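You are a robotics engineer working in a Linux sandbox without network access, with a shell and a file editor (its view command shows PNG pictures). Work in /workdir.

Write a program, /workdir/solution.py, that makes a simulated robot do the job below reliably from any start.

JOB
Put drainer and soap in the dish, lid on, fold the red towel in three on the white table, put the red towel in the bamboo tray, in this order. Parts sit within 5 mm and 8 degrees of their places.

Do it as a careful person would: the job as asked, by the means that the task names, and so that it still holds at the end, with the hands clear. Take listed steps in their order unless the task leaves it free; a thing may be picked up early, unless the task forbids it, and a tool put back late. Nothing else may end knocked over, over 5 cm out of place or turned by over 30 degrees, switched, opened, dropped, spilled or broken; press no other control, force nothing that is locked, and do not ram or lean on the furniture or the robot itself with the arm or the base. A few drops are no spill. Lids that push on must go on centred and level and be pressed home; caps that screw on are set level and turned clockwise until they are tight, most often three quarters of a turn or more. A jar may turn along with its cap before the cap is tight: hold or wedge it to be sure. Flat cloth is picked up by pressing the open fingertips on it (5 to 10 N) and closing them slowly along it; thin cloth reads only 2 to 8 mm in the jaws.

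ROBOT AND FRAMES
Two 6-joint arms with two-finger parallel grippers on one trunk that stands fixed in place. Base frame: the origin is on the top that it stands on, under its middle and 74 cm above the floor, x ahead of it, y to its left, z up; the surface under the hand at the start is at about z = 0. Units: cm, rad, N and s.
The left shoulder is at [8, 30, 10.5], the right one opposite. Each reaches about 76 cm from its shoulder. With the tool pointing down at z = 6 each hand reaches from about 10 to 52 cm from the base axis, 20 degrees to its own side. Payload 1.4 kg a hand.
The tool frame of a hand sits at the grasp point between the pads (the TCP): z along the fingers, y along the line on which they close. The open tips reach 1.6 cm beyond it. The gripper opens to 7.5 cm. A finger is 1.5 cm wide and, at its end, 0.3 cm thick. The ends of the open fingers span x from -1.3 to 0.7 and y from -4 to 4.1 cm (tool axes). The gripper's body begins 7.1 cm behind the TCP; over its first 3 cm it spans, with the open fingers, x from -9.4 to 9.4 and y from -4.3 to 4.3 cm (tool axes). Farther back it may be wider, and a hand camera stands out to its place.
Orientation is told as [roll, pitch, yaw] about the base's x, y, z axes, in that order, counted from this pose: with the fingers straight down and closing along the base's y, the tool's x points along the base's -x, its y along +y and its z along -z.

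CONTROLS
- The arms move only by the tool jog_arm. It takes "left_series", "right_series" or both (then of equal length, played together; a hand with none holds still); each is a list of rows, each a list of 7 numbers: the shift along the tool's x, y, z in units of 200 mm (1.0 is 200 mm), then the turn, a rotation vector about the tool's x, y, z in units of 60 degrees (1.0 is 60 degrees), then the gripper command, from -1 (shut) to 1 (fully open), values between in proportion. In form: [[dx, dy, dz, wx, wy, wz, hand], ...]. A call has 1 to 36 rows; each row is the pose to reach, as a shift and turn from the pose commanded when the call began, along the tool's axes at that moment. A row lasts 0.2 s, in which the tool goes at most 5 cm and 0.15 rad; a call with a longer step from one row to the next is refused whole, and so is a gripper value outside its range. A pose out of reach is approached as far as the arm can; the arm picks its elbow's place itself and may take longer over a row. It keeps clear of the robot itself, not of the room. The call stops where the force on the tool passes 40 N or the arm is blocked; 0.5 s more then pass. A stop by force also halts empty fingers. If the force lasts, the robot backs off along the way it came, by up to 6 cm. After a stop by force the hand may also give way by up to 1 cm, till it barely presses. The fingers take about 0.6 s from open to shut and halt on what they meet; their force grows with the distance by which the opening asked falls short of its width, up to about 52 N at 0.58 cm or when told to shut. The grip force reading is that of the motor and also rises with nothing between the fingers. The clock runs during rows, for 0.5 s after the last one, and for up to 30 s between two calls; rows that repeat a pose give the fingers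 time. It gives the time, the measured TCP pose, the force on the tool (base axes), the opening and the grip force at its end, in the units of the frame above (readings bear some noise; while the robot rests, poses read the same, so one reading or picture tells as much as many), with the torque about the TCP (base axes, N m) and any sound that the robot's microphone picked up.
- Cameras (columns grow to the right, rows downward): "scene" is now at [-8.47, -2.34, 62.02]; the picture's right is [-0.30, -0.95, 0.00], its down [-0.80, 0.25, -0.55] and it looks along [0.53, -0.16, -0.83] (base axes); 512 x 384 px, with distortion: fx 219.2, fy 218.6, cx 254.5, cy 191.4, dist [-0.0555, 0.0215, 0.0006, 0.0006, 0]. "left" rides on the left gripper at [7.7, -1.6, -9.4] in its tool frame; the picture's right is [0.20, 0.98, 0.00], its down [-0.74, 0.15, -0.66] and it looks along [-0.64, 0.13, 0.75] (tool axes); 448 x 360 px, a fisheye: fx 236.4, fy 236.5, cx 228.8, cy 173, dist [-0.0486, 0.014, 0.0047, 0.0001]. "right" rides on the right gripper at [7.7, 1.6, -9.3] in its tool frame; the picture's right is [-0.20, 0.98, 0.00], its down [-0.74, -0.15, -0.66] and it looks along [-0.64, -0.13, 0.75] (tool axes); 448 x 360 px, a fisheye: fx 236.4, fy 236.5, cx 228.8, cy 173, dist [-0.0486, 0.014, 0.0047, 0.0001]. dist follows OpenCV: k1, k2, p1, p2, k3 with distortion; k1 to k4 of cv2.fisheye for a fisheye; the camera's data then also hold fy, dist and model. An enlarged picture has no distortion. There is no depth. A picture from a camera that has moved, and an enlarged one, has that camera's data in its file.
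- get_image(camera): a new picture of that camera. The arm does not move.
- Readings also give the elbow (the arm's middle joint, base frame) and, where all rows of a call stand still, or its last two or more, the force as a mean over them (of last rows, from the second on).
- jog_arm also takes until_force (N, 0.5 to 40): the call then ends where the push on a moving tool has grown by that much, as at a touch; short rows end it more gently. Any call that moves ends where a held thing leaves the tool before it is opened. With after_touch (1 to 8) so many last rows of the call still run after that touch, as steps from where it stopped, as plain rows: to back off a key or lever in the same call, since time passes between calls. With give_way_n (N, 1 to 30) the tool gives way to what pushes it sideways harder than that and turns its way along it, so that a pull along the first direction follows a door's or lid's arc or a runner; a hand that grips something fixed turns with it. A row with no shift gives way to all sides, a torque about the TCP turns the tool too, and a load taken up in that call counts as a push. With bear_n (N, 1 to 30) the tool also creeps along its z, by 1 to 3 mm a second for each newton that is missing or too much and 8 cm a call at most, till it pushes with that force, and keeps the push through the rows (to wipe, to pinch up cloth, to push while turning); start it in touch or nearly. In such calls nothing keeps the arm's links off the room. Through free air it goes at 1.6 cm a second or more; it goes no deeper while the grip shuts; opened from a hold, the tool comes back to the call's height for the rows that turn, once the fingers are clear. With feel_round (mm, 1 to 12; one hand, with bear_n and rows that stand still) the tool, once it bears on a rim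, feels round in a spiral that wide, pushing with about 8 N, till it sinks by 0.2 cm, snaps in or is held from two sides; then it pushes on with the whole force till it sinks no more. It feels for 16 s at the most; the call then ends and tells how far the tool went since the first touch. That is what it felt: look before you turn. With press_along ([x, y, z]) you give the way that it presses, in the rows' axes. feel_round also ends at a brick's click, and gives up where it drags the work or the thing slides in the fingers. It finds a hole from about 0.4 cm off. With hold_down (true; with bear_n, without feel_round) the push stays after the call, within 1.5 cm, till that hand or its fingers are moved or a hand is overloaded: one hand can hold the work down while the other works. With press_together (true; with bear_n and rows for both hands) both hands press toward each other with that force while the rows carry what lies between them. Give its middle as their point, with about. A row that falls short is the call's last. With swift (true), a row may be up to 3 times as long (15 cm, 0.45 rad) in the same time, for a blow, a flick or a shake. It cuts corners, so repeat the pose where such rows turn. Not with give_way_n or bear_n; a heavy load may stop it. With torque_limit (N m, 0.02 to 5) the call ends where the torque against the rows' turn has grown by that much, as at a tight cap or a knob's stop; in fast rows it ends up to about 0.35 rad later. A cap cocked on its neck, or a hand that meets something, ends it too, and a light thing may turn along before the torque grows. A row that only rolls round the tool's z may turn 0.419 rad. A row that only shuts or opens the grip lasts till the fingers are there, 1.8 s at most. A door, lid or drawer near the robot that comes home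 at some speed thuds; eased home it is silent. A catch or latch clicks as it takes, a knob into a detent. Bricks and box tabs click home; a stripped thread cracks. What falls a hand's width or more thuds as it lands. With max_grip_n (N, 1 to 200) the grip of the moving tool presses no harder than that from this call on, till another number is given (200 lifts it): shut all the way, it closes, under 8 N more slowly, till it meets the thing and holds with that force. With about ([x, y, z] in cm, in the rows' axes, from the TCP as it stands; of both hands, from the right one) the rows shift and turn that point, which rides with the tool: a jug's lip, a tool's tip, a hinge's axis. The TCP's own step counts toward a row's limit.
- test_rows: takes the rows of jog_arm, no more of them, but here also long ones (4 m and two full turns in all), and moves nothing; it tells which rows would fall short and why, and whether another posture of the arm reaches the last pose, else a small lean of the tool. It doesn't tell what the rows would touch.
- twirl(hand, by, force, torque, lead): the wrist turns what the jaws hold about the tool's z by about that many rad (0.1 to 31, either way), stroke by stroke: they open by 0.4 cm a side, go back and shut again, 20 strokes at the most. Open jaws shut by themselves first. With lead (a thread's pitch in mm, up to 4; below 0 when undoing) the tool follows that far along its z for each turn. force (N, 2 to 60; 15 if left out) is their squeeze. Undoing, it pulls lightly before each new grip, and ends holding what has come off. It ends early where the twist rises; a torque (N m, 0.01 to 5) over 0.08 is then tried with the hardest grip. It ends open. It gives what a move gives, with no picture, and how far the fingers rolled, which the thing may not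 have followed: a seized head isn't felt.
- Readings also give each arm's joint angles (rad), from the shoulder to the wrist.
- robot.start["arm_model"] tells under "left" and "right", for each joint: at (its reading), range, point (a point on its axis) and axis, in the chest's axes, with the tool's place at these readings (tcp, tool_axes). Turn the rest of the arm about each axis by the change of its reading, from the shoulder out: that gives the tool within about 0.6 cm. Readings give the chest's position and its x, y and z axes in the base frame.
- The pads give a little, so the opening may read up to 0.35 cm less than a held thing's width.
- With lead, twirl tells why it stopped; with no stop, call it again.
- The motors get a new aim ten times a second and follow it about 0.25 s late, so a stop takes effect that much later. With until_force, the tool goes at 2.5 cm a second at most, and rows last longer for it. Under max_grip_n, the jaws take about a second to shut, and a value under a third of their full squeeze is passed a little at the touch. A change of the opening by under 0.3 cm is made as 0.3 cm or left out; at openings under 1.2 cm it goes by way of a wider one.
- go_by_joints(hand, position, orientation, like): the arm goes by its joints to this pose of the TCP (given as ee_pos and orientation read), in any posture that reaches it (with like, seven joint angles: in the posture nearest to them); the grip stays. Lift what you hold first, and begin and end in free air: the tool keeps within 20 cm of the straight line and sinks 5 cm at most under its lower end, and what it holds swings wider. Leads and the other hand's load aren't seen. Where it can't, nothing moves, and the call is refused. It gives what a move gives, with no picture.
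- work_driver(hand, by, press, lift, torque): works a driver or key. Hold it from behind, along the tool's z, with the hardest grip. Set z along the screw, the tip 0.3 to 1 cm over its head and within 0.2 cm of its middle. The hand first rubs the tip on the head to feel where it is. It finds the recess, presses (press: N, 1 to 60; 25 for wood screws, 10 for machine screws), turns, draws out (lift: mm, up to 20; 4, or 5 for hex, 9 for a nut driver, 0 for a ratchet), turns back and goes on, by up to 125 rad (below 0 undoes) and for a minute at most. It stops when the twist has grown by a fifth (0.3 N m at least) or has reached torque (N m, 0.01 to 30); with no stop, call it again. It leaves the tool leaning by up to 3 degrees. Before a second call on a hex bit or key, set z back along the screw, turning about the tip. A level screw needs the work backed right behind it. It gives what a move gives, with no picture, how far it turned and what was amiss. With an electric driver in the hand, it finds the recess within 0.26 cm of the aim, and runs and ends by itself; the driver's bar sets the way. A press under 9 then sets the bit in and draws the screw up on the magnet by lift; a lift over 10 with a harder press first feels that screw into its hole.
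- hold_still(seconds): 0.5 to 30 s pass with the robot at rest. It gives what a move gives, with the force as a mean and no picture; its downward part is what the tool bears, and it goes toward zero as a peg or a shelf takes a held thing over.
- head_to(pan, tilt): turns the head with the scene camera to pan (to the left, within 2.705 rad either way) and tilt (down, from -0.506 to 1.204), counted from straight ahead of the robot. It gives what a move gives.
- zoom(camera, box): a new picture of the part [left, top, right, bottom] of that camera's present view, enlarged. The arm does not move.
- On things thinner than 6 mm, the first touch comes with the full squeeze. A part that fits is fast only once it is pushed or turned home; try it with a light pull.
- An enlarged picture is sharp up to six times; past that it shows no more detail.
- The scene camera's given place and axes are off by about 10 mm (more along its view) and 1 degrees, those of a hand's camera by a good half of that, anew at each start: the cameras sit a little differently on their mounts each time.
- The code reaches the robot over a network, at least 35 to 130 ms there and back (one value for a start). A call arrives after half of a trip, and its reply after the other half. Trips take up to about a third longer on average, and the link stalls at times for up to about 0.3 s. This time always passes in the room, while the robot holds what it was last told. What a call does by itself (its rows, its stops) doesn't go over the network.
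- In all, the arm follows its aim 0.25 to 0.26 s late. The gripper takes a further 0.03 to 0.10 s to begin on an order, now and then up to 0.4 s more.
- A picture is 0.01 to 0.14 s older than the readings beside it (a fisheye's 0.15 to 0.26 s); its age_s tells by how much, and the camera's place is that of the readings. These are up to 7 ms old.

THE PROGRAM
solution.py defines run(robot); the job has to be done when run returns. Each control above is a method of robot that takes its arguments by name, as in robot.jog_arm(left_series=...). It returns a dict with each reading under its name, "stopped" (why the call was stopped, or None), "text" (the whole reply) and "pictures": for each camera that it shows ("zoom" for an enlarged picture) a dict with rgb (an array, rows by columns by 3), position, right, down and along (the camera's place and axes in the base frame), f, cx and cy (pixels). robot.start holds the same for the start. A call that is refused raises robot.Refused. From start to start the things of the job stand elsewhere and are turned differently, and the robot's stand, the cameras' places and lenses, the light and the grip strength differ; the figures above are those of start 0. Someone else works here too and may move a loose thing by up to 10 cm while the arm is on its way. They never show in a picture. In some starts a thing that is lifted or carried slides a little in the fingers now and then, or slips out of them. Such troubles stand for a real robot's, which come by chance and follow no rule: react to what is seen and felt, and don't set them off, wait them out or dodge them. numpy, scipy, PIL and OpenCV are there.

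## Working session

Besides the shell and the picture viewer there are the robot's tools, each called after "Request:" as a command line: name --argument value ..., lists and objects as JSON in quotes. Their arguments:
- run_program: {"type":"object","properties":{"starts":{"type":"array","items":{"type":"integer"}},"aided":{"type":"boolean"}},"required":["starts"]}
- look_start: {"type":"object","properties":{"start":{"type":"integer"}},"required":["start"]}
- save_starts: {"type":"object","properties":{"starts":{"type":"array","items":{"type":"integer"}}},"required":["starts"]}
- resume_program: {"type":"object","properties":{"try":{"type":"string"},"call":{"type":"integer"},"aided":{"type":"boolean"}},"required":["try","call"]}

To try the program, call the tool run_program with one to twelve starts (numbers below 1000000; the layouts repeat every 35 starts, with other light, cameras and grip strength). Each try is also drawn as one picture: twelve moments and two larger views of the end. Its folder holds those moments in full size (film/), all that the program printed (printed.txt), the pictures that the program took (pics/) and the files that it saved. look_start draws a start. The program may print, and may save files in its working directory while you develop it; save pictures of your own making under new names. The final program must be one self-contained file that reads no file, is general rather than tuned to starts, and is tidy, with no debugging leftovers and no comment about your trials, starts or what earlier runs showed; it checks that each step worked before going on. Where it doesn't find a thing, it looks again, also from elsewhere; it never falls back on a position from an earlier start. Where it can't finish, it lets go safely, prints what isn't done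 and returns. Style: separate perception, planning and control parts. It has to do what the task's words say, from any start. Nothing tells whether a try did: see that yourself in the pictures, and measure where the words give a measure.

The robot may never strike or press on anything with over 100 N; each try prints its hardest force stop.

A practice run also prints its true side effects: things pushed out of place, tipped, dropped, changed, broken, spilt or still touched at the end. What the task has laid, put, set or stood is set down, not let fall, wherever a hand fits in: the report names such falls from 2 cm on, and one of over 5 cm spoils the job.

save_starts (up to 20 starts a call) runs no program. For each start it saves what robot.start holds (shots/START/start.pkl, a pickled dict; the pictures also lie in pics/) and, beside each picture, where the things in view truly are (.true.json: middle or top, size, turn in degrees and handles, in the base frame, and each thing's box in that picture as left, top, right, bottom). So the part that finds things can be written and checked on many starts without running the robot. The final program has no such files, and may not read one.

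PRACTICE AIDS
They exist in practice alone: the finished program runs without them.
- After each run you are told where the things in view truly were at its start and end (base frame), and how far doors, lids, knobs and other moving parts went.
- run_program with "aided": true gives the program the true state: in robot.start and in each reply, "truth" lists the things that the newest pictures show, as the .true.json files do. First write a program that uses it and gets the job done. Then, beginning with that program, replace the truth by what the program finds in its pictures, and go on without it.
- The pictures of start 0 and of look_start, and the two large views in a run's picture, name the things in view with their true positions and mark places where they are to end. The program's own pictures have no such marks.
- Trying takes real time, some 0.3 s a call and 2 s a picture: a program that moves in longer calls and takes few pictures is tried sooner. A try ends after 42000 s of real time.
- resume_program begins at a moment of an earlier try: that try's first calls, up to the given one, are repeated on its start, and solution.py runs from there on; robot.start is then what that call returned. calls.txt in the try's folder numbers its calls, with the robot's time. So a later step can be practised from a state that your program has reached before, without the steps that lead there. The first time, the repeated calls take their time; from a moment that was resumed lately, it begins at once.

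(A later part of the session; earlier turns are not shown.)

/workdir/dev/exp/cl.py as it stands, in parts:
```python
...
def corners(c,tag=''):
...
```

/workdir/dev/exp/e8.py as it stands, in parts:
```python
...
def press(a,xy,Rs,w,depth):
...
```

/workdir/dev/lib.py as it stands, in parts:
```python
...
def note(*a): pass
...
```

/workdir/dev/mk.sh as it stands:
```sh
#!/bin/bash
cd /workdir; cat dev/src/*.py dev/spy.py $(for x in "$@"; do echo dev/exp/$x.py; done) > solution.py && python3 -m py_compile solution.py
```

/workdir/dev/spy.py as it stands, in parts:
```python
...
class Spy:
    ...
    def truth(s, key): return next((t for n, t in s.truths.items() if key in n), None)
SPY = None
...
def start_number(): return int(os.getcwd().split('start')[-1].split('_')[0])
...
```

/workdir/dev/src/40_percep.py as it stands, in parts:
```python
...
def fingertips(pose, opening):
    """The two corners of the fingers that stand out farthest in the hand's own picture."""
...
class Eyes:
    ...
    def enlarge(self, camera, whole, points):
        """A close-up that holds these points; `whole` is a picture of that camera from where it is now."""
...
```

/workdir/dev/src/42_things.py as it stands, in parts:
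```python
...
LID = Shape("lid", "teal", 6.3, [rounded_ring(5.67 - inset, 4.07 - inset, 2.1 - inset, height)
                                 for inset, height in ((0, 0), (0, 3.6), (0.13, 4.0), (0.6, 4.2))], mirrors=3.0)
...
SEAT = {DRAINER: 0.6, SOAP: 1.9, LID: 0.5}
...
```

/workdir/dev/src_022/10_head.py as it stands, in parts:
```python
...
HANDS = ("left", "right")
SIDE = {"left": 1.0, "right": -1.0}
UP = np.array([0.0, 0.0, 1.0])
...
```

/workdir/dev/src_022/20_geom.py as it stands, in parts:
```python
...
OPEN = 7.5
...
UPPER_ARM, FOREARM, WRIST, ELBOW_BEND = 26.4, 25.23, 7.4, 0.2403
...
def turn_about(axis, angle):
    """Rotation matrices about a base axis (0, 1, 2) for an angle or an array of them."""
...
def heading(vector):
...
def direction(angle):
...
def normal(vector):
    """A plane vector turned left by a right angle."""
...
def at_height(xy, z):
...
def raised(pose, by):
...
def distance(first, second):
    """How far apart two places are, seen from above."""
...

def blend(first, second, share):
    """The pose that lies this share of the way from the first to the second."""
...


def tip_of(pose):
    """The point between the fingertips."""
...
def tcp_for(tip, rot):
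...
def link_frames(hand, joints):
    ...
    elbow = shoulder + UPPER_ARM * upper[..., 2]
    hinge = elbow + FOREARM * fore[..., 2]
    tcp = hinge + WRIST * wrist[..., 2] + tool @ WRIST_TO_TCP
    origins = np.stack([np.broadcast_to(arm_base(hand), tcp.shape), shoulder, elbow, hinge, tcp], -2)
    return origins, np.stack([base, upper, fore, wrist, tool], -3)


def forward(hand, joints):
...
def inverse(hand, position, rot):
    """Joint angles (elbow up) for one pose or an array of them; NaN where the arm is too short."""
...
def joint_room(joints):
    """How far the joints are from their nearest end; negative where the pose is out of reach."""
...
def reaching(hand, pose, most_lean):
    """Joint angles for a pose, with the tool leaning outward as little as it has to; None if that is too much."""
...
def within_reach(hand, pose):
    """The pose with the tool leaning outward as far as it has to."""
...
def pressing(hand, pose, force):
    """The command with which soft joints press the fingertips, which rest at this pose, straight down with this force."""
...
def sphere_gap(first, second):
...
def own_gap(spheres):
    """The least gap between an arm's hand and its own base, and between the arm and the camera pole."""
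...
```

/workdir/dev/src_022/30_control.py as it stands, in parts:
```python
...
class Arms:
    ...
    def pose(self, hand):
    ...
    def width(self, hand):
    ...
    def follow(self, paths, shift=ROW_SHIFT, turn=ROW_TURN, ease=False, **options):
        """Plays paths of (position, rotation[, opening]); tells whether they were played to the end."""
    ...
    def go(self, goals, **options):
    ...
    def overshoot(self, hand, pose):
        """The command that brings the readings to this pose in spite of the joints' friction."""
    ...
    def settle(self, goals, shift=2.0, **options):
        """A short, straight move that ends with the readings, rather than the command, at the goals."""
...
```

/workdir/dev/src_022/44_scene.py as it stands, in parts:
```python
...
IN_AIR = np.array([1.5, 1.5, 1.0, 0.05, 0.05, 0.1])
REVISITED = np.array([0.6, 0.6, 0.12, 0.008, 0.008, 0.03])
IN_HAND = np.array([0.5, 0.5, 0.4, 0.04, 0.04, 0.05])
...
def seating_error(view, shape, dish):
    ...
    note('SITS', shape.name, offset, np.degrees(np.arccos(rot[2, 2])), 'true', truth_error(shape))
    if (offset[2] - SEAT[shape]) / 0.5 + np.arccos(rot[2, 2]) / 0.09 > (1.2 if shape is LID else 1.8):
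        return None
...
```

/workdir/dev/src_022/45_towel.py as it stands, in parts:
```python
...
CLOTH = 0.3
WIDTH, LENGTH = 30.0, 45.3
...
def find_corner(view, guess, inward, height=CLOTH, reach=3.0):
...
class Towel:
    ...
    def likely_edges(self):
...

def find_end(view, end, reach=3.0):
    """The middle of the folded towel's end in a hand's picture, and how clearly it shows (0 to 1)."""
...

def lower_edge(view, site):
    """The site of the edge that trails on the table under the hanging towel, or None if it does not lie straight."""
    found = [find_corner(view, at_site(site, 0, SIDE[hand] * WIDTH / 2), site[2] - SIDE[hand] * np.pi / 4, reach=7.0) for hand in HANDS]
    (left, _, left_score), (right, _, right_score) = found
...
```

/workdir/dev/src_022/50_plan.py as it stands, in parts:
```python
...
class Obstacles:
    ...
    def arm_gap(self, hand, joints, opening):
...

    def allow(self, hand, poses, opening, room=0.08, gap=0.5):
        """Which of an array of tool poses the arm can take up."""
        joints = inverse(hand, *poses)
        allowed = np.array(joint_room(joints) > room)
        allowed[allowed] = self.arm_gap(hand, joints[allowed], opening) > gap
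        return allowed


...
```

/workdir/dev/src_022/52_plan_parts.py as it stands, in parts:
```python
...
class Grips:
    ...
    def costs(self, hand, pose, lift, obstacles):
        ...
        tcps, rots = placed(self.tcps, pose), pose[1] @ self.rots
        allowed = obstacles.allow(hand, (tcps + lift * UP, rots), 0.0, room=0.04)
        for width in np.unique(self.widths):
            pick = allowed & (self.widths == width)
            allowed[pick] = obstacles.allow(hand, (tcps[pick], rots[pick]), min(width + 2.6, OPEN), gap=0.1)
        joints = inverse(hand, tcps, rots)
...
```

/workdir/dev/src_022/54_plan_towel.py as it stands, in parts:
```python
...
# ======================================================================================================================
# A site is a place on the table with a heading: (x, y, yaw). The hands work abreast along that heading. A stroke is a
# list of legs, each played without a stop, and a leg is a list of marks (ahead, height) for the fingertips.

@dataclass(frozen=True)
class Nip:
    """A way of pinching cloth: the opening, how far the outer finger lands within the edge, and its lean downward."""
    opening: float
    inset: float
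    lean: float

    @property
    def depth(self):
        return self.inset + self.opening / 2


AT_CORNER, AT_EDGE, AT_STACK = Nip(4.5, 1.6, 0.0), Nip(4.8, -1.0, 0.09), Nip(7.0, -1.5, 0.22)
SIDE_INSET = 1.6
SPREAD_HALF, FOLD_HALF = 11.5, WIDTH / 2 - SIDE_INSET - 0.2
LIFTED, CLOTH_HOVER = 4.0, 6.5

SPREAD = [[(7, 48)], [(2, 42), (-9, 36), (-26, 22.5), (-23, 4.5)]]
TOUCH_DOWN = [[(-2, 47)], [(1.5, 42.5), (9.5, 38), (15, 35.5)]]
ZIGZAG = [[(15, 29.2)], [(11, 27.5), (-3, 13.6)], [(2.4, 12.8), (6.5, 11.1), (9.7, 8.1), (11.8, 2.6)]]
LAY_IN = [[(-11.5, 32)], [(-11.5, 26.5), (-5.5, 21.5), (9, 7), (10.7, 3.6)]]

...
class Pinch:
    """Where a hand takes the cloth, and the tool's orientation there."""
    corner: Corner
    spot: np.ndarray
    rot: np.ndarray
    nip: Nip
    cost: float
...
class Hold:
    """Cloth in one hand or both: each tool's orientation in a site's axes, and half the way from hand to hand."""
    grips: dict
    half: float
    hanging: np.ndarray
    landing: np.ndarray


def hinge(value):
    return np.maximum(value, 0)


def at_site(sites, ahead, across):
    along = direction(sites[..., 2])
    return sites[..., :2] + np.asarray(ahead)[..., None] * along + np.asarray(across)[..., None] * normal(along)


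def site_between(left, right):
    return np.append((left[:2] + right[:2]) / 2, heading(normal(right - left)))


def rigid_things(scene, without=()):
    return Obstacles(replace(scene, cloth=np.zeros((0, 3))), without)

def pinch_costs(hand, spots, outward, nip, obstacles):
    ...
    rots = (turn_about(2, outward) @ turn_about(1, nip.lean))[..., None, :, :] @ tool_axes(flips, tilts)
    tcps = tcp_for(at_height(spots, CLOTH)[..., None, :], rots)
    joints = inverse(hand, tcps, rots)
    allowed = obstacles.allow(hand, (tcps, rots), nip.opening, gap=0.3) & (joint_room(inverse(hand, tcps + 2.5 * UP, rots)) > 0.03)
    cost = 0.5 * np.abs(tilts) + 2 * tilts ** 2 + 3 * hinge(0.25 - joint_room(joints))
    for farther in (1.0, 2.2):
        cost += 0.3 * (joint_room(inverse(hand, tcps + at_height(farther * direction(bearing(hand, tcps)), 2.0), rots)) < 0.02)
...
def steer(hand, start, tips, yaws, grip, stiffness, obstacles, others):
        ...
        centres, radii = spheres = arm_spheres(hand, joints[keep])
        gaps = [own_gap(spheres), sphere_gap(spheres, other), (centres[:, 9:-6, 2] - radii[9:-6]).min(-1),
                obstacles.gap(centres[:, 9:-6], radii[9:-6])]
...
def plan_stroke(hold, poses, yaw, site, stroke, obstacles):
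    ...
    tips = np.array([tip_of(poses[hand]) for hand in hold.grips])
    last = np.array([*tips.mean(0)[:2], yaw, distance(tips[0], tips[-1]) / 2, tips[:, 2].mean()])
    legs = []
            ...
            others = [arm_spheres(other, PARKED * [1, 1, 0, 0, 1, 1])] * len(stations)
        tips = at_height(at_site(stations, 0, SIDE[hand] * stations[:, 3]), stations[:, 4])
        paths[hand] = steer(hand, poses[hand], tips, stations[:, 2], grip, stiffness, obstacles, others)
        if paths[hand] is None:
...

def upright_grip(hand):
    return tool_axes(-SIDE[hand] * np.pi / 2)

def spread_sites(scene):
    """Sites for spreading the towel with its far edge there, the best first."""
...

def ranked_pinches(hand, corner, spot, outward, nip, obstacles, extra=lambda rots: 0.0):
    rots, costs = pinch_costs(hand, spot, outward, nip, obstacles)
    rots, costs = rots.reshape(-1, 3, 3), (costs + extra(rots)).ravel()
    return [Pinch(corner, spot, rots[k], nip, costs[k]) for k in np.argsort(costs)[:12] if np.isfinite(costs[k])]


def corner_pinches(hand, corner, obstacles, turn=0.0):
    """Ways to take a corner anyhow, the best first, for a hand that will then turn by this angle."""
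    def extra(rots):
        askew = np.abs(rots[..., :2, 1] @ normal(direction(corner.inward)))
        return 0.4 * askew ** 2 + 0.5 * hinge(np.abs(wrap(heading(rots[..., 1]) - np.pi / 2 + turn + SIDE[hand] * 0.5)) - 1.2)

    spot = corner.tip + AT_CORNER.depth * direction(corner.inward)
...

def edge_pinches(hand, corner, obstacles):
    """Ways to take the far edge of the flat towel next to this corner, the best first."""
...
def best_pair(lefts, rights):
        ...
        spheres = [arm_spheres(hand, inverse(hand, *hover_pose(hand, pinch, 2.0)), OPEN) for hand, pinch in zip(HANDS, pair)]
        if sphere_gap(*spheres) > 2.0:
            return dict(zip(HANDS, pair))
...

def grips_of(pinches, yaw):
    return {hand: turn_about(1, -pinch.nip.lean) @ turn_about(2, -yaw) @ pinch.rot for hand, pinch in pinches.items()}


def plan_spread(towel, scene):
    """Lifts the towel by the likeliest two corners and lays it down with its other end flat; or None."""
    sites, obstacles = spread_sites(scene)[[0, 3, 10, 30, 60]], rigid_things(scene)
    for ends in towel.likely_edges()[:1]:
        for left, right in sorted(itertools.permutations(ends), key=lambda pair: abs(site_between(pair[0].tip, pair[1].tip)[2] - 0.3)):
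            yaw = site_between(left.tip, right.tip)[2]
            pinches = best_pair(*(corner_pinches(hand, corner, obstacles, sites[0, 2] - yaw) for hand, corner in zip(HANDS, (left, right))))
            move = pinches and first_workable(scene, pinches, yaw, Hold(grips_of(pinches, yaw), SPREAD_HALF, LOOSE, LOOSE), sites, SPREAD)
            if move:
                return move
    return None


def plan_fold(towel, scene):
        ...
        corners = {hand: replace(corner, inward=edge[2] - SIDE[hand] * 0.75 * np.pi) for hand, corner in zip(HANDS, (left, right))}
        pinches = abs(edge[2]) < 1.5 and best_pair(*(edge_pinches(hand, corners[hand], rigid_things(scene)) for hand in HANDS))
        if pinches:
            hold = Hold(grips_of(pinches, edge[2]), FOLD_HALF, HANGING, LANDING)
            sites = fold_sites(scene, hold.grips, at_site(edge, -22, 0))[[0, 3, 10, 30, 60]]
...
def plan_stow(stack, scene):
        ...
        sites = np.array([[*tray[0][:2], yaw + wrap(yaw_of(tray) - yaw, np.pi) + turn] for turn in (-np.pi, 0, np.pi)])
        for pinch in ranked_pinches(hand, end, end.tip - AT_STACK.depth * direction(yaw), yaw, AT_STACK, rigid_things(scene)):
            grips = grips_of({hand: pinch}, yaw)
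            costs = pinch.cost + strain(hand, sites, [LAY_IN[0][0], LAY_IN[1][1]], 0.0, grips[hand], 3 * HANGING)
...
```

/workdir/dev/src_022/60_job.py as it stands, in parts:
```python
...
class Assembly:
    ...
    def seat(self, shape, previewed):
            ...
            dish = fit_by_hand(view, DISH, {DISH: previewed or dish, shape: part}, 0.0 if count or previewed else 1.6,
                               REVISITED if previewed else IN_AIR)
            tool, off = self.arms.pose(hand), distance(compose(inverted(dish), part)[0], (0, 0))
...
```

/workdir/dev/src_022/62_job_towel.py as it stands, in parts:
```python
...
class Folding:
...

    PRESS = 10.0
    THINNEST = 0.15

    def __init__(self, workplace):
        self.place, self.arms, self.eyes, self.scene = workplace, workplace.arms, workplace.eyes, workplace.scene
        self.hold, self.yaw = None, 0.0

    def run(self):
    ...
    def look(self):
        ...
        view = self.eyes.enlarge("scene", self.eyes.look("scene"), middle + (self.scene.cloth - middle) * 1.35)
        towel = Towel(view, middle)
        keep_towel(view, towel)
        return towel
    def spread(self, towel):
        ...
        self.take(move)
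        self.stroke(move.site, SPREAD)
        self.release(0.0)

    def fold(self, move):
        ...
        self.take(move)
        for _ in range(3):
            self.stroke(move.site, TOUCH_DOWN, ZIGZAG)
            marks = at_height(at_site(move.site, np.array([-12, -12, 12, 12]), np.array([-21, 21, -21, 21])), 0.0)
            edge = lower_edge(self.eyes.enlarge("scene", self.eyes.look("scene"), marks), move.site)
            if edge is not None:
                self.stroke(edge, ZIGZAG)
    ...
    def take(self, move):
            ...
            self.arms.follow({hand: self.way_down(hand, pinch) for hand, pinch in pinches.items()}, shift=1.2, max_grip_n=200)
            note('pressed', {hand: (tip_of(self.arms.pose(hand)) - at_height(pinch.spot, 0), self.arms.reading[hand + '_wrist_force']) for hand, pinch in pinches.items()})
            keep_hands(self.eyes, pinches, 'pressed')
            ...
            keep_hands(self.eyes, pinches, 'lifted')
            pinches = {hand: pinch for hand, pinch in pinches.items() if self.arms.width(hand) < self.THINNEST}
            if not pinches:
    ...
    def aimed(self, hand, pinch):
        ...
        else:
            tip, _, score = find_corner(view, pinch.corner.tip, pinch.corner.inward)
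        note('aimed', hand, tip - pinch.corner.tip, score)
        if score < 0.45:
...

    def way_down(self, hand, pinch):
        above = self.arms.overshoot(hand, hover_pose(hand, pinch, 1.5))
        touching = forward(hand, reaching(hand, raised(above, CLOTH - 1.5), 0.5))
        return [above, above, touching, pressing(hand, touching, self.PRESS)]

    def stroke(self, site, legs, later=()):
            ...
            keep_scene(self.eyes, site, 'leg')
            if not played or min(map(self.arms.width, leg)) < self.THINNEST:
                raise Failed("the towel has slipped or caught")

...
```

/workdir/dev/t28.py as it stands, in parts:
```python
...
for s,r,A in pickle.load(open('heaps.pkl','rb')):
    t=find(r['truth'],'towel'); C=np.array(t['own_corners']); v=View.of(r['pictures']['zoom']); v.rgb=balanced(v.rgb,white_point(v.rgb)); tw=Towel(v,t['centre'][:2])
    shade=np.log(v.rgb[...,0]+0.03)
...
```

```bash
cd /workdir/dev
python3 - <<'E'
from sub import sub
sub('src/20_geom.py',('''def blend(first''','''def hinge(value):
    return np.maximum(value, 0)


def at_site(sites, ahead, across):
    """A point given in the axes of a site, which is a place on the table with a heading: (x, y, yaw)."""
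    along = direction(sites[..., 2])
    return sites[..., :2] + np.asarray(ahead)[..., None] * along + np.asarray(across)[..., None] * normal(along)


def site_between(left, right):
    return np.append((left[:2] + right[:2]) / 2, heading(normal(right - left)))


def blend(first'''),
('''    hinge = elbow + FOREARM * fore[..., 2]
    tcp = hinge + WRIST''','''    knuckle = elbow + FOREARM * fore[..., 2]
    tcp = knuckle + WRIST'''),('shoulder, elbow, hinge, tcp]','shoulder, elbow, knuckle, tcp]'))
sub('src/50_plan.py',('''    def allow(self, hand, poses, opening, room=0.08, gap=0.5):
        """Which of an array of tool poses the arm can take up."""
        joints = inverse(hand, *poses)
        allowed = np.array(joint_room(joints) > room)
        allowed[allowed] = self.arm_gap(hand, joints[allowed], opening) > gap
        return allowed
''','''    def clearance(self, hand, poses, opening, room=0.08):
        """The arm's least gap for each of an array of tool poses; negative for those that are out of reach."""
        joints = inverse(hand, *poses)
        in_reach, gaps = joint_room(joints) > room, np.full(joints.shape[:-1], -1.0)
        gaps[in_reach] = self.arm_gap(hand, joints[in_reach], opening)
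        return gaps
'''))
sub('src/52_plan_parts.py',('obstacles.allow(hand, (tcps + lift * UP, rots), 0.0, room=0.04)','obstacles.clearance(hand, (tcps + lift * UP, rots), 0.0, room=0.04) > 0.5'),
('obstacles.allow(hand, (tcps[pick], rots[pick]), min(width + 2.6, OPEN), gap=0.1)','obstacles.clearance(hand, (tcps[pick], rots[pick]), min(width + 2.6, OPEN)) > 0.1'))
s=open('src/54_plan_towel.py').read()
a=s.index('def hinge(value)'); b=s.index('def rigid_things'); s=s[:a]+s[b:]
a=s.index('def upright_grip'); b=s.index('def spread_sites'); s=s[:a]+s[b:]
a=s.index('def corner_pinches'); b=s.index('def edge_pinches'); s=s[:a]+s[b:]
open('src/54_plan_towel.py','w').write(s)
sub('src/54_plan_towel.py',
('''# A site is a place on the table with a heading: (x, y, yaw). The hands work abreast along that heading. A stroke is a
# list of legs, each played without a stop, and a leg is a list of marks (ahead, height) for the fingertips.
''','''# The hands work abreast along the heading of a site. A stroke is a list of legs, each played without a stop, and a leg
# is a list of marks (ahead, height) for the fingertips.
'''),
('''    """A way of pinching cloth: the opening, how far the outer finger lands within the edge, and its lean downward."""
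    opening: float
    inset: float
    lean: float

    @property
    def depth(self):
        return self.inset + self.opening / 2


AT_CORNER, AT_EDGE, AT_STACK = Nip(4.5, 1.6, 0.0), Nip(4.8, -1.0, 0.09), Nip(7.0, -1.5, 0.22)
SIDE_INSET = 1.6
SPREAD_HALF, FOLD_HALF = 11.5, WIDTH / 2 - SIDE_INSET - 0.2
''','''    """A way of pinching an edge of the cloth, `inset` from its corner, which may stand up by as much as `rise`.

    The outer finger leans down and lands `beyond` the edge; the hand moves inward by `slide`, presses and shuts. The
    jaws then read at least `thickness`.
    """
    opening: float = 4.8
    beyond: float = 1.0
    lean: float = 0.09
    inset: float = 0.0
    rise: float = 0.0
    slide: float = 0.0
    press: float = 10.0
    thickness: float = 0.15

    @property
    def depth(self):
        return self.opening / 2 - self.beyond

    @property
    def height(self):
        return self.opening / 2 * np.sin(self.lean)


AT_CORNER = Nip(beyond=1.1, inset=2.0, rise=4.0)
AT_EDGE = Nip(inset=1.6)
AT_STACK = Nip(opening=7.2, beyond=1.2, lean=0.25, slide=2.5, press=5.0, thickness=0.85)
SPREAD_HALF, FOLD_HALF = WIDTH / 2 - AT_CORNER.inset, WIDTH / 2 - AT_EDGE.inset - 0.2
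'''),
('''LAY_IN = [[(-11.5, 32)], [(-11.5, 26.5), (-5.5, 21.5), (9, 7), (10.7, 3.6)]]''','''LAY_IN = [[(-17, 33)], [(-12, 27), (-5, 21), (9, 7), (10.7, 3.6)]]'''),
('''    landing: np.ndarray
''','''    landing: np.ndarray
    slant: float = 0.0
'''),
('''each tool's orientation in a site's axes, and half the way from hand to hand."""''','''each tool's orientation in a site's axes, and half the way from hand to hand.

    While the towel hangs, the left hand stays lower than the right one by `slant`.
    """'''),
('''    tcps = tcp_for(at_height(spots, CLOTH)[..., None, :], rots)
    joints = inverse(hand, tcps, rots)
    allowed = obstacles.allow(hand, (tcps, rots), nip.opening, gap=0.3) & (joint_room(inverse(hand, tcps + 2.5 * UP, rots)) > 0.03)
    cost = 0.5 * np.abs(tilts) + 2 * tilts ** 2 + 3 * hinge(0.25 - joint_room(joints))
''','''    tcps = tcp_for(at_height(spots, nip.height)[..., None, :], rots)
    gaps = obstacles.clearance(hand, (tcps, rots), nip.opening)
    allowed = gaps > 0.8
    for step in (2.5 * UP, at_height(-nip.slide * direction(outward), 0.0)[..., None, :]):
        allowed &= joint_room(inverse(hand, tcps + step, rots)) > 0.03
    cost = 0.5 * np.abs(tilts) + 2 * tilts ** 2 + 0.5 * hinge(2.5 - gaps) + 3 * hinge(0.25 - joint_room(inverse(hand, tcps, rots)))
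'''),
('''        gaps = [own_gap(spheres), sphere_gap(spheres, other), (centres''','''        gaps = [own_gap(spheres) - 1.5, sphere_gap(spheres, other) - 2.5, (centres'''),
('''distance(tips[0], tips[-1]) / 2, tips[:, 2].mean()])''','''distance(tips[0], tips[-1]) / 2, tips[:, 2].max()])'''),
('''        tips = at_height(at_site(stations, 0, SIDE[hand] * stations[:, 3]), stations[:, 4])
''','''        heights = stations[:, 4] - hinge(SIDE[hand] * hold.slant) * np.interp(stations[:, 4], (5, 20), (0, 1))
        tips = at_height(at_site(stations, 0, SIDE[hand] * stations[:, 3]), heights)
'''),
('''def ranked_pinches(hand, corner, spot, outward, nip, obstacles, extra=lambda rots: 0.0):
    rots, costs = pinch_costs(hand, spot, outward, nip, obstacles)
    rots, costs = rots.reshape(-1, 3, 3), (costs + extra(rots)).ravel()
    return [Pinch(corner, spot, rots[k], nip, costs[k]) for k in np.argsort(costs)[:12] if np.isfinite(costs[k])]


def edge_pinches(hand, corner, obstacles):
    """Ways to take the far edge of the flat towel next to this corner, the best first."""
    outward = corner.inward + SIDE[hand] * 0.75 * np.pi
    spot = at_site(np.append(corner.tip, outward), -AT_EDGE.depth, -SIDE[hand] * SIDE_INSET)
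    return ranked_pinches(hand, corner, spot, outward, AT_EDGE, obstacles)
''','''def ranked_pinches(hand, corner, side, nip, obstacles, askew=np.zeros(1), later=lambda grips: 0.0):
    """Ways to take an edge at its left (side 1) or right (-1) end, as seen from within, or in its middle (0); the best first.

    The fingers may be turned toward the corner by the angles `askew`; `later` tells the cost of going on with a grip.
    """
    outward = corner.inward + np.pi - side * np.pi / 4
    spot = at_site(np.append(corner.tip, outward), -nip.depth, -side * nip.inset)
    rots, costs = pinch_costs(hand, spot, outward + side * askew, nip, obstacles)
    grips = turn_about(2, np.pi * (side == -SIDE[hand])) @ turn_about(1, -nip.lean) @ turn_about(2, -outward) @ rots
    rots, grips, costs = rots.reshape(-1, 3, 3), grips.reshape(-1, 3, 3), (costs + 1.5 * askew[:, None] ** 2).ravel()
    costs += later(grips)
    return [Pinch(corner, spot, outward, rots[k], grips[k], nip, costs[k]) for k in np.argsort(costs)[:12] if np.isfinite(costs[k])]
'''),
('''    """Where a hand takes the cloth, and the tool's orientation there."""
    corner: Corner
    spot: np.ndarray
    rot: np.ndarray
''','''    """Where a hand takes the cloth, and the tool's orientation: as it is there, and as it is to be in a site's axes."""
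    corner: Corner
    spot: np.ndarray
    outward: float
    rot: np.ndarray
    grip: np.ndarray
'''),
('sphere_gap(*spheres) > 2.0','sphere_gap(*spheres) > 4.0'),
('''def grips_of(pinches, yaw):
    return {hand: turn_about(1, -pinch.nip.lean) @ turn_about(2, -yaw) @ pinch.rot for hand, pinch in pinches.items()}
''','''def grips_of(pinches):
    return {hand: pinch.grip for hand, pinch in pinches.items()}


def corner_pinches(hand, corner, side, site, obstacles):
    """Ways to take a corner from which the hand can go on to spread the towel at this site."""
    def later(grips):
        return strain(hand, site[None], [SPREAD[0][0], *SPREAD[1][-2:]], SPREAD_HALF, grips, LOOSE)

    return ranked_pinches(hand, corner, side, AT_CORNER, obstacles, np.radians([-15, 0, 15, 30, 45]), later)
'''),
('''    for ends in towel.likely_edges()[:1]:
        for left, right in sorted(itertools.permutations(ends), key=lambda pair: abs(site_between(pair[0].tip, pair[1].tip)[2] - 0.3)):
            yaw = site_between(left.tip, right.tip)[2]
            pinches = best_pair(*(corner_pinches(hand, corner, obstacles, sites[0, 2] - yaw) for hand, corner in zip(HANDS, (left, right))))
            move = pinches and first_workable(scene, pinches, yaw, Hold(grips_of(pinches, yaw), SPREAD_HALF, LOOSE, LOOSE), sites, SPREAD)
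            if move:
                return move
    return None
''','''    for first, second in towel.likely_edges()[:3]:
        pairs = [best_pair(*(corner_pinches(hand, *end, sites[0], obstacles) for hand, end in zip(HANDS, ends)))
                 for ends in itertools.permutations([(first, -1), (second, 1)])]
        for pinches in sorted(filter(None, pairs), key=lambda pair: sum(pinch.cost for pinch in pair.values()) + 2 * abs(abreast(pair) - sites[0, 2] - 0.2)):
            move = first_workable(scene, pinches, abreast(pinches), Hold(grips_of(pinches), SPREAD_HALF, LOOSE, LOOSE), sites, SHAKE_OUT + SPREAD)
            if move:
                return move
    return None
'''),
('''def plan_spread(''','''def abreast(pinches):
    return site_between(*(pinches[hand].spot for hand in HANDS))[2]


def plan_spread('''),
('''best_pair(*(edge_pinches(hand, corners[hand], rigid_things(scene)) for hand in HANDS))''','''best_pair(*(ranked_pinches(hand, corners[hand], SIDE[hand], AT_EDGE, rigid_things(scene)) for hand in HANDS))'''),
('grips_of(pinches, edge[2])','grips_of(pinches)'),
('ranked_pinches(hand, end, end.tip - AT_STACK.depth * direction(yaw), yaw, AT_STACK, rigid_things(scene))','ranked_pinches(hand, end, 0, AT_STACK, rigid_things(scene))'),
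('grips_of({hand: pinch}, yaw)','{hand: pinch.grip}'),
('''TOUCH_DOWN = [[(-2, 47)], [(1.5, 42.5), (9.5, 38), (15, 35.5)]]
''','''TOUCH_DOWN = [[(-2, 47)], [(1.5, 42.5), (9.5, 38), (15, 35.5)]]
SHAKE_OUT = [[(-14, 47)], [(-10.5, 42.5), (-2.5, 37), (5, 31)]]
'''),
)
sub('src/45_towel.py',('''def find_end(''','''def seen_twice(near, near_eye, far, far_eye, highest):
    """Where a point is that a near and a far camera place differently on the table, since it stands up from there."""
    near_slope, far_slope = ((place - eye[:2]) / eye[2] for place, eye in ((near, near_eye), (far, far_eye)))
    apart = near_slope - far_slope
    return near - near_slope * np.clip((near - far) @ apart / (apart @ apart + 0.16), 0, highest)


def find_end('''),
('def lower_edge(view, site):','def lower_edge(view, site, reach):'),('np.pi / 4, reach=7.0)','np.pi / 4, reach=reach)'))
sub('src/62_job_towel.py',
('''    PRESS = 10.0
    THINNEST = 0.15

''',''),
('''        self.hold, self.yaw = None, 0.0
''','''        self.hold, self.yaw, self.head = None, 0.0, None
'''),
('''        towel = Towel(view, middle)
''','''        towel, self.head = Towel(view, middle), view.position
'''),
('''        self.stroke(move.site, SPREAD)
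        self.release(0.0)
''','''        self.shake_out(move.site)
        self.stroke(move.site, SPREAD)
        self.release(0.0)

    def shake_out(self, site):
        self.stroke(site, SHAKE_OUT, SPREAD)

    def lower_edge(self, site, reach):
        marks = at_height(at_site(site, *(np.array([[-1, -1, 1, 1], [-1, 1, -1, 1]]) * [[reach + 5], [reach + 14]])), 0.0)
        return lower_edge(self.eyes.enlarge("scene", self.eyes.look("scene"), marks), site, reach)
'''),
('''            marks = at_height(at_site(move.site, np.array([-12, -12, 12, 12]), np.array([-21, 21, -21, 21])), 0.0)
            edge = lower_edge(self.eyes.enlarge("scene", self.eyes.look("scene"), marks), move.site)
''','''            edge = self.lower_edge(move.site, 7.0)
'''),
('''        for _ in range(3):
            self.arms.settle({hand: (*hover_pose(hand, pinch, 3.0), pinch.nip.opening) for hand, pinch in pinches.items()})
            pinches = {hand: self.aimed(hand, pinch) for hand, pinch in pinches.items()}
            self.arms.follow({hand: self.way_down(hand, pinch) for hand, pinch in pinches.items()}, shift=1.2, max_grip_n=200)
''','''        for tries_left in (2, 1, 0):
            self.arms.settle({hand: (*hover_pose(hand, pinch, 3.0 + pinch.nip.rise / 2), pinch.nip.opening) for hand, pinch in pinches.items()})
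            pinches = {hand: self.aimed(hand, pinch) for hand, pinch in pinches.items()}
            self.press(pinches)
'''),
('''if self.arms.width(hand) < self.THINNEST}''','''if self.arms.width(hand) < (pinch.nip if tries_left else AT_EDGE).thickness}'''),
('''            tip, _, score = find_corner(view, pinch.corner.tip, pinch.corner.inward)
''','''            tip, _, score = find_corner(view, pinch.corner.tip, pinch.corner.inward, reach=3.0 + pinch.nip.rise / 3)
            note('flat', hand, tip - pinch.corner.tip)
            tip = seen_twice(tip, view.position, pinch.corner.tip, self.head, pinch.nip.rise)
'''),
('''    def way_down(self, hand, pinch):
        above = self.arms.overshoot(hand, hover_pose(hand, pinch, 1.5))
        touching = forward(hand, reaching(hand, raised(above, CLOTH - 1.5), 0.5))
        return [above, above, touching, pressing(hand, touching, self.PRESS)]
''','''    def press(self, pinches):
        """Sets the open fingers on the cloth; at a stack, the outer one slides under its end before they press."""
        paths = {}
        for hand, pinch in pinches.items():
            above = self.arms.overshoot(hand, hover_pose(hand, pinch, pinch.nip.height + 1.2))
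            touching = within_reach(hand, raised(above, -1.2))
            paths[hand] = [above, above, touching, pressing(hand, touching, 4.0 if pinch.nip.slide else pinch.nip.press)]
        self.arms.follow(paths, shift=1.1, max_grip_n=200)
        for hand, pinch in pinches.items():
            if pinch.nip.slide:
                goal = hover_pose(hand, replace(pinch, spot=pinch.spot - pinch.nip.slide * direction(pinch.outward)), 0.0)
                now, then = (fingertips(pose, pinch.nip.opening)[:, 2].min() for pose in (self.arms.pose(hand), goal))
                self.arms.settle({hand: raised(goal, now - then)}, shift=0.8)
                self.arms.go({hand: pressing(hand, self.arms.aim[hand], pinch.nip.press)})
'''),
('< self.THINNEST:\n                raise','< AT_EDGE.thickness:\n                raise'),
)
sub('src/44_scene.py',('''REVISITED = ''','''FIRST_SIGHT = np.array([1.5, 1.5, 0.45, 0.03, 0.03, 0.1])
NEXT_SIGHT = np.array([1.0, 1.0, 0.15, 0.02, 0.02, 0.05])
REVISITED = '''),
('''    if (offset[2] - SEAT[shape]) / 0.5 + np.arccos(rot[2, 2]) / 0.09 > (1.2 if shape is LID else 1.8):''','''    if (offset[2] - SEAT[shape]) / 0.5 + np.arccos(rot[2, 2]) / 0.09 > (1.2 if shape is LID else 3.0):'''))
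sub('src/60_job.py',('REVISITED if previewed else IN_AIR)','REVISITED if previewed else NEXT_SIGHT if count else FIRST_SIGHT)'))
E
python3 t22.py 0 4 5 21 19 2 2>&1 | tail
```

```text
0 spread [46.  0.  0.] c0.2 [0.2, 0.1] y1.2 | fold [32.  0.  0.] c0.1 [0.1, 0.1] | stow c0.2 1.6>3.3 0.0 9s
4 spread [46.  0.  0.] c0.2 [0.1, 0.2] y0.8 | fold [32.  0.  0.] c0.1 [0.1, 0.1] | stow c0.2 1.6>3.1 0.0 9s
5 spread [40.    4.   -0.52] c0.4 [0.1, 0.1] y0.7 | fold [30.   -2.    0.17] c0.7 [0.1, 0.1] | stow c0.1 1.7>2.6 0.0 12s
21 spread [44.   -4.   -0.17] c0.2 [0.3, 0.5] y1.7 | fold [30.   -4.   -0.17] c0.3 [0.1, 0.1] | stow c0.3 1.4>3.4 0.0 9s
19 spread [46.  0.  0.] c0.2 [0.1, 0.1] y1.2 | fold [32.  0.  0.] c0.1 [0.1, 0.1] | stow c0.2 1.6>3.1 0.0 8s
2 spread [42.    6.   -0.52] c0.3 [0.1, 0.1] y0.9 | fold [28.   12.   -0.17] c0.3 [0.1, 0.1] | stow c0.7 1.4>2.5 -0.3 8s
```

```bash
cd /workdir/dev; cat > exp/e12.py <<'E'
FAMILY_B = (4,5,7,9,11,14,17,18,19,21,25,26,28,29,32,33)
def shake_out(self, site):
    self.eyes.look('scene'); C = np.array(SPY.truth('towel')['own_corners'])
    s = SIDE[min(HANDS, key=lambda h: distance(self.arms.pose(h)[0], C[2]))]
    for slant in (0, 3.3, 6.5 if start_number() % 35 in FAMILY_B else 0):
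        self.hold = replace(self.hold, slant=s * slant); note('SLANT', s * slant, site)
        self.stroke(site, SHAKE_OUT, SPREAD)
        self.lower_edge(np.append(at_site(site, -13, 0), site[2]), 10.0)
    if start_number() % 2:
        base = self.hold
        for half in np.arange(11, 16.1, 1.0):
            self.hold = replace(base, half=half)
            paths = plan_stroke(self.hold, self.arms.aim, self.yaw, site, [[(5, 31)]], rigid_things(self.scene))
            self.arms.follow(paths[0]); self.eyes.look('scene'); C = np.array(SPY.truth('towel')['own_corners'])
            note('PULL', half, distance(*(tip_of(self.arms.pose(h)) for h in HANDS)) / 2, [self.arms.width(h) for h in HANDS], [self.arms.reading[h + '_wrist_force'][1] for h in HANDS], distance(C[2], C[3]))
        self.hold = base
Folding.shake_out = shake_out
E
./mk.sh e12 p2
```

```text
(no output)
```

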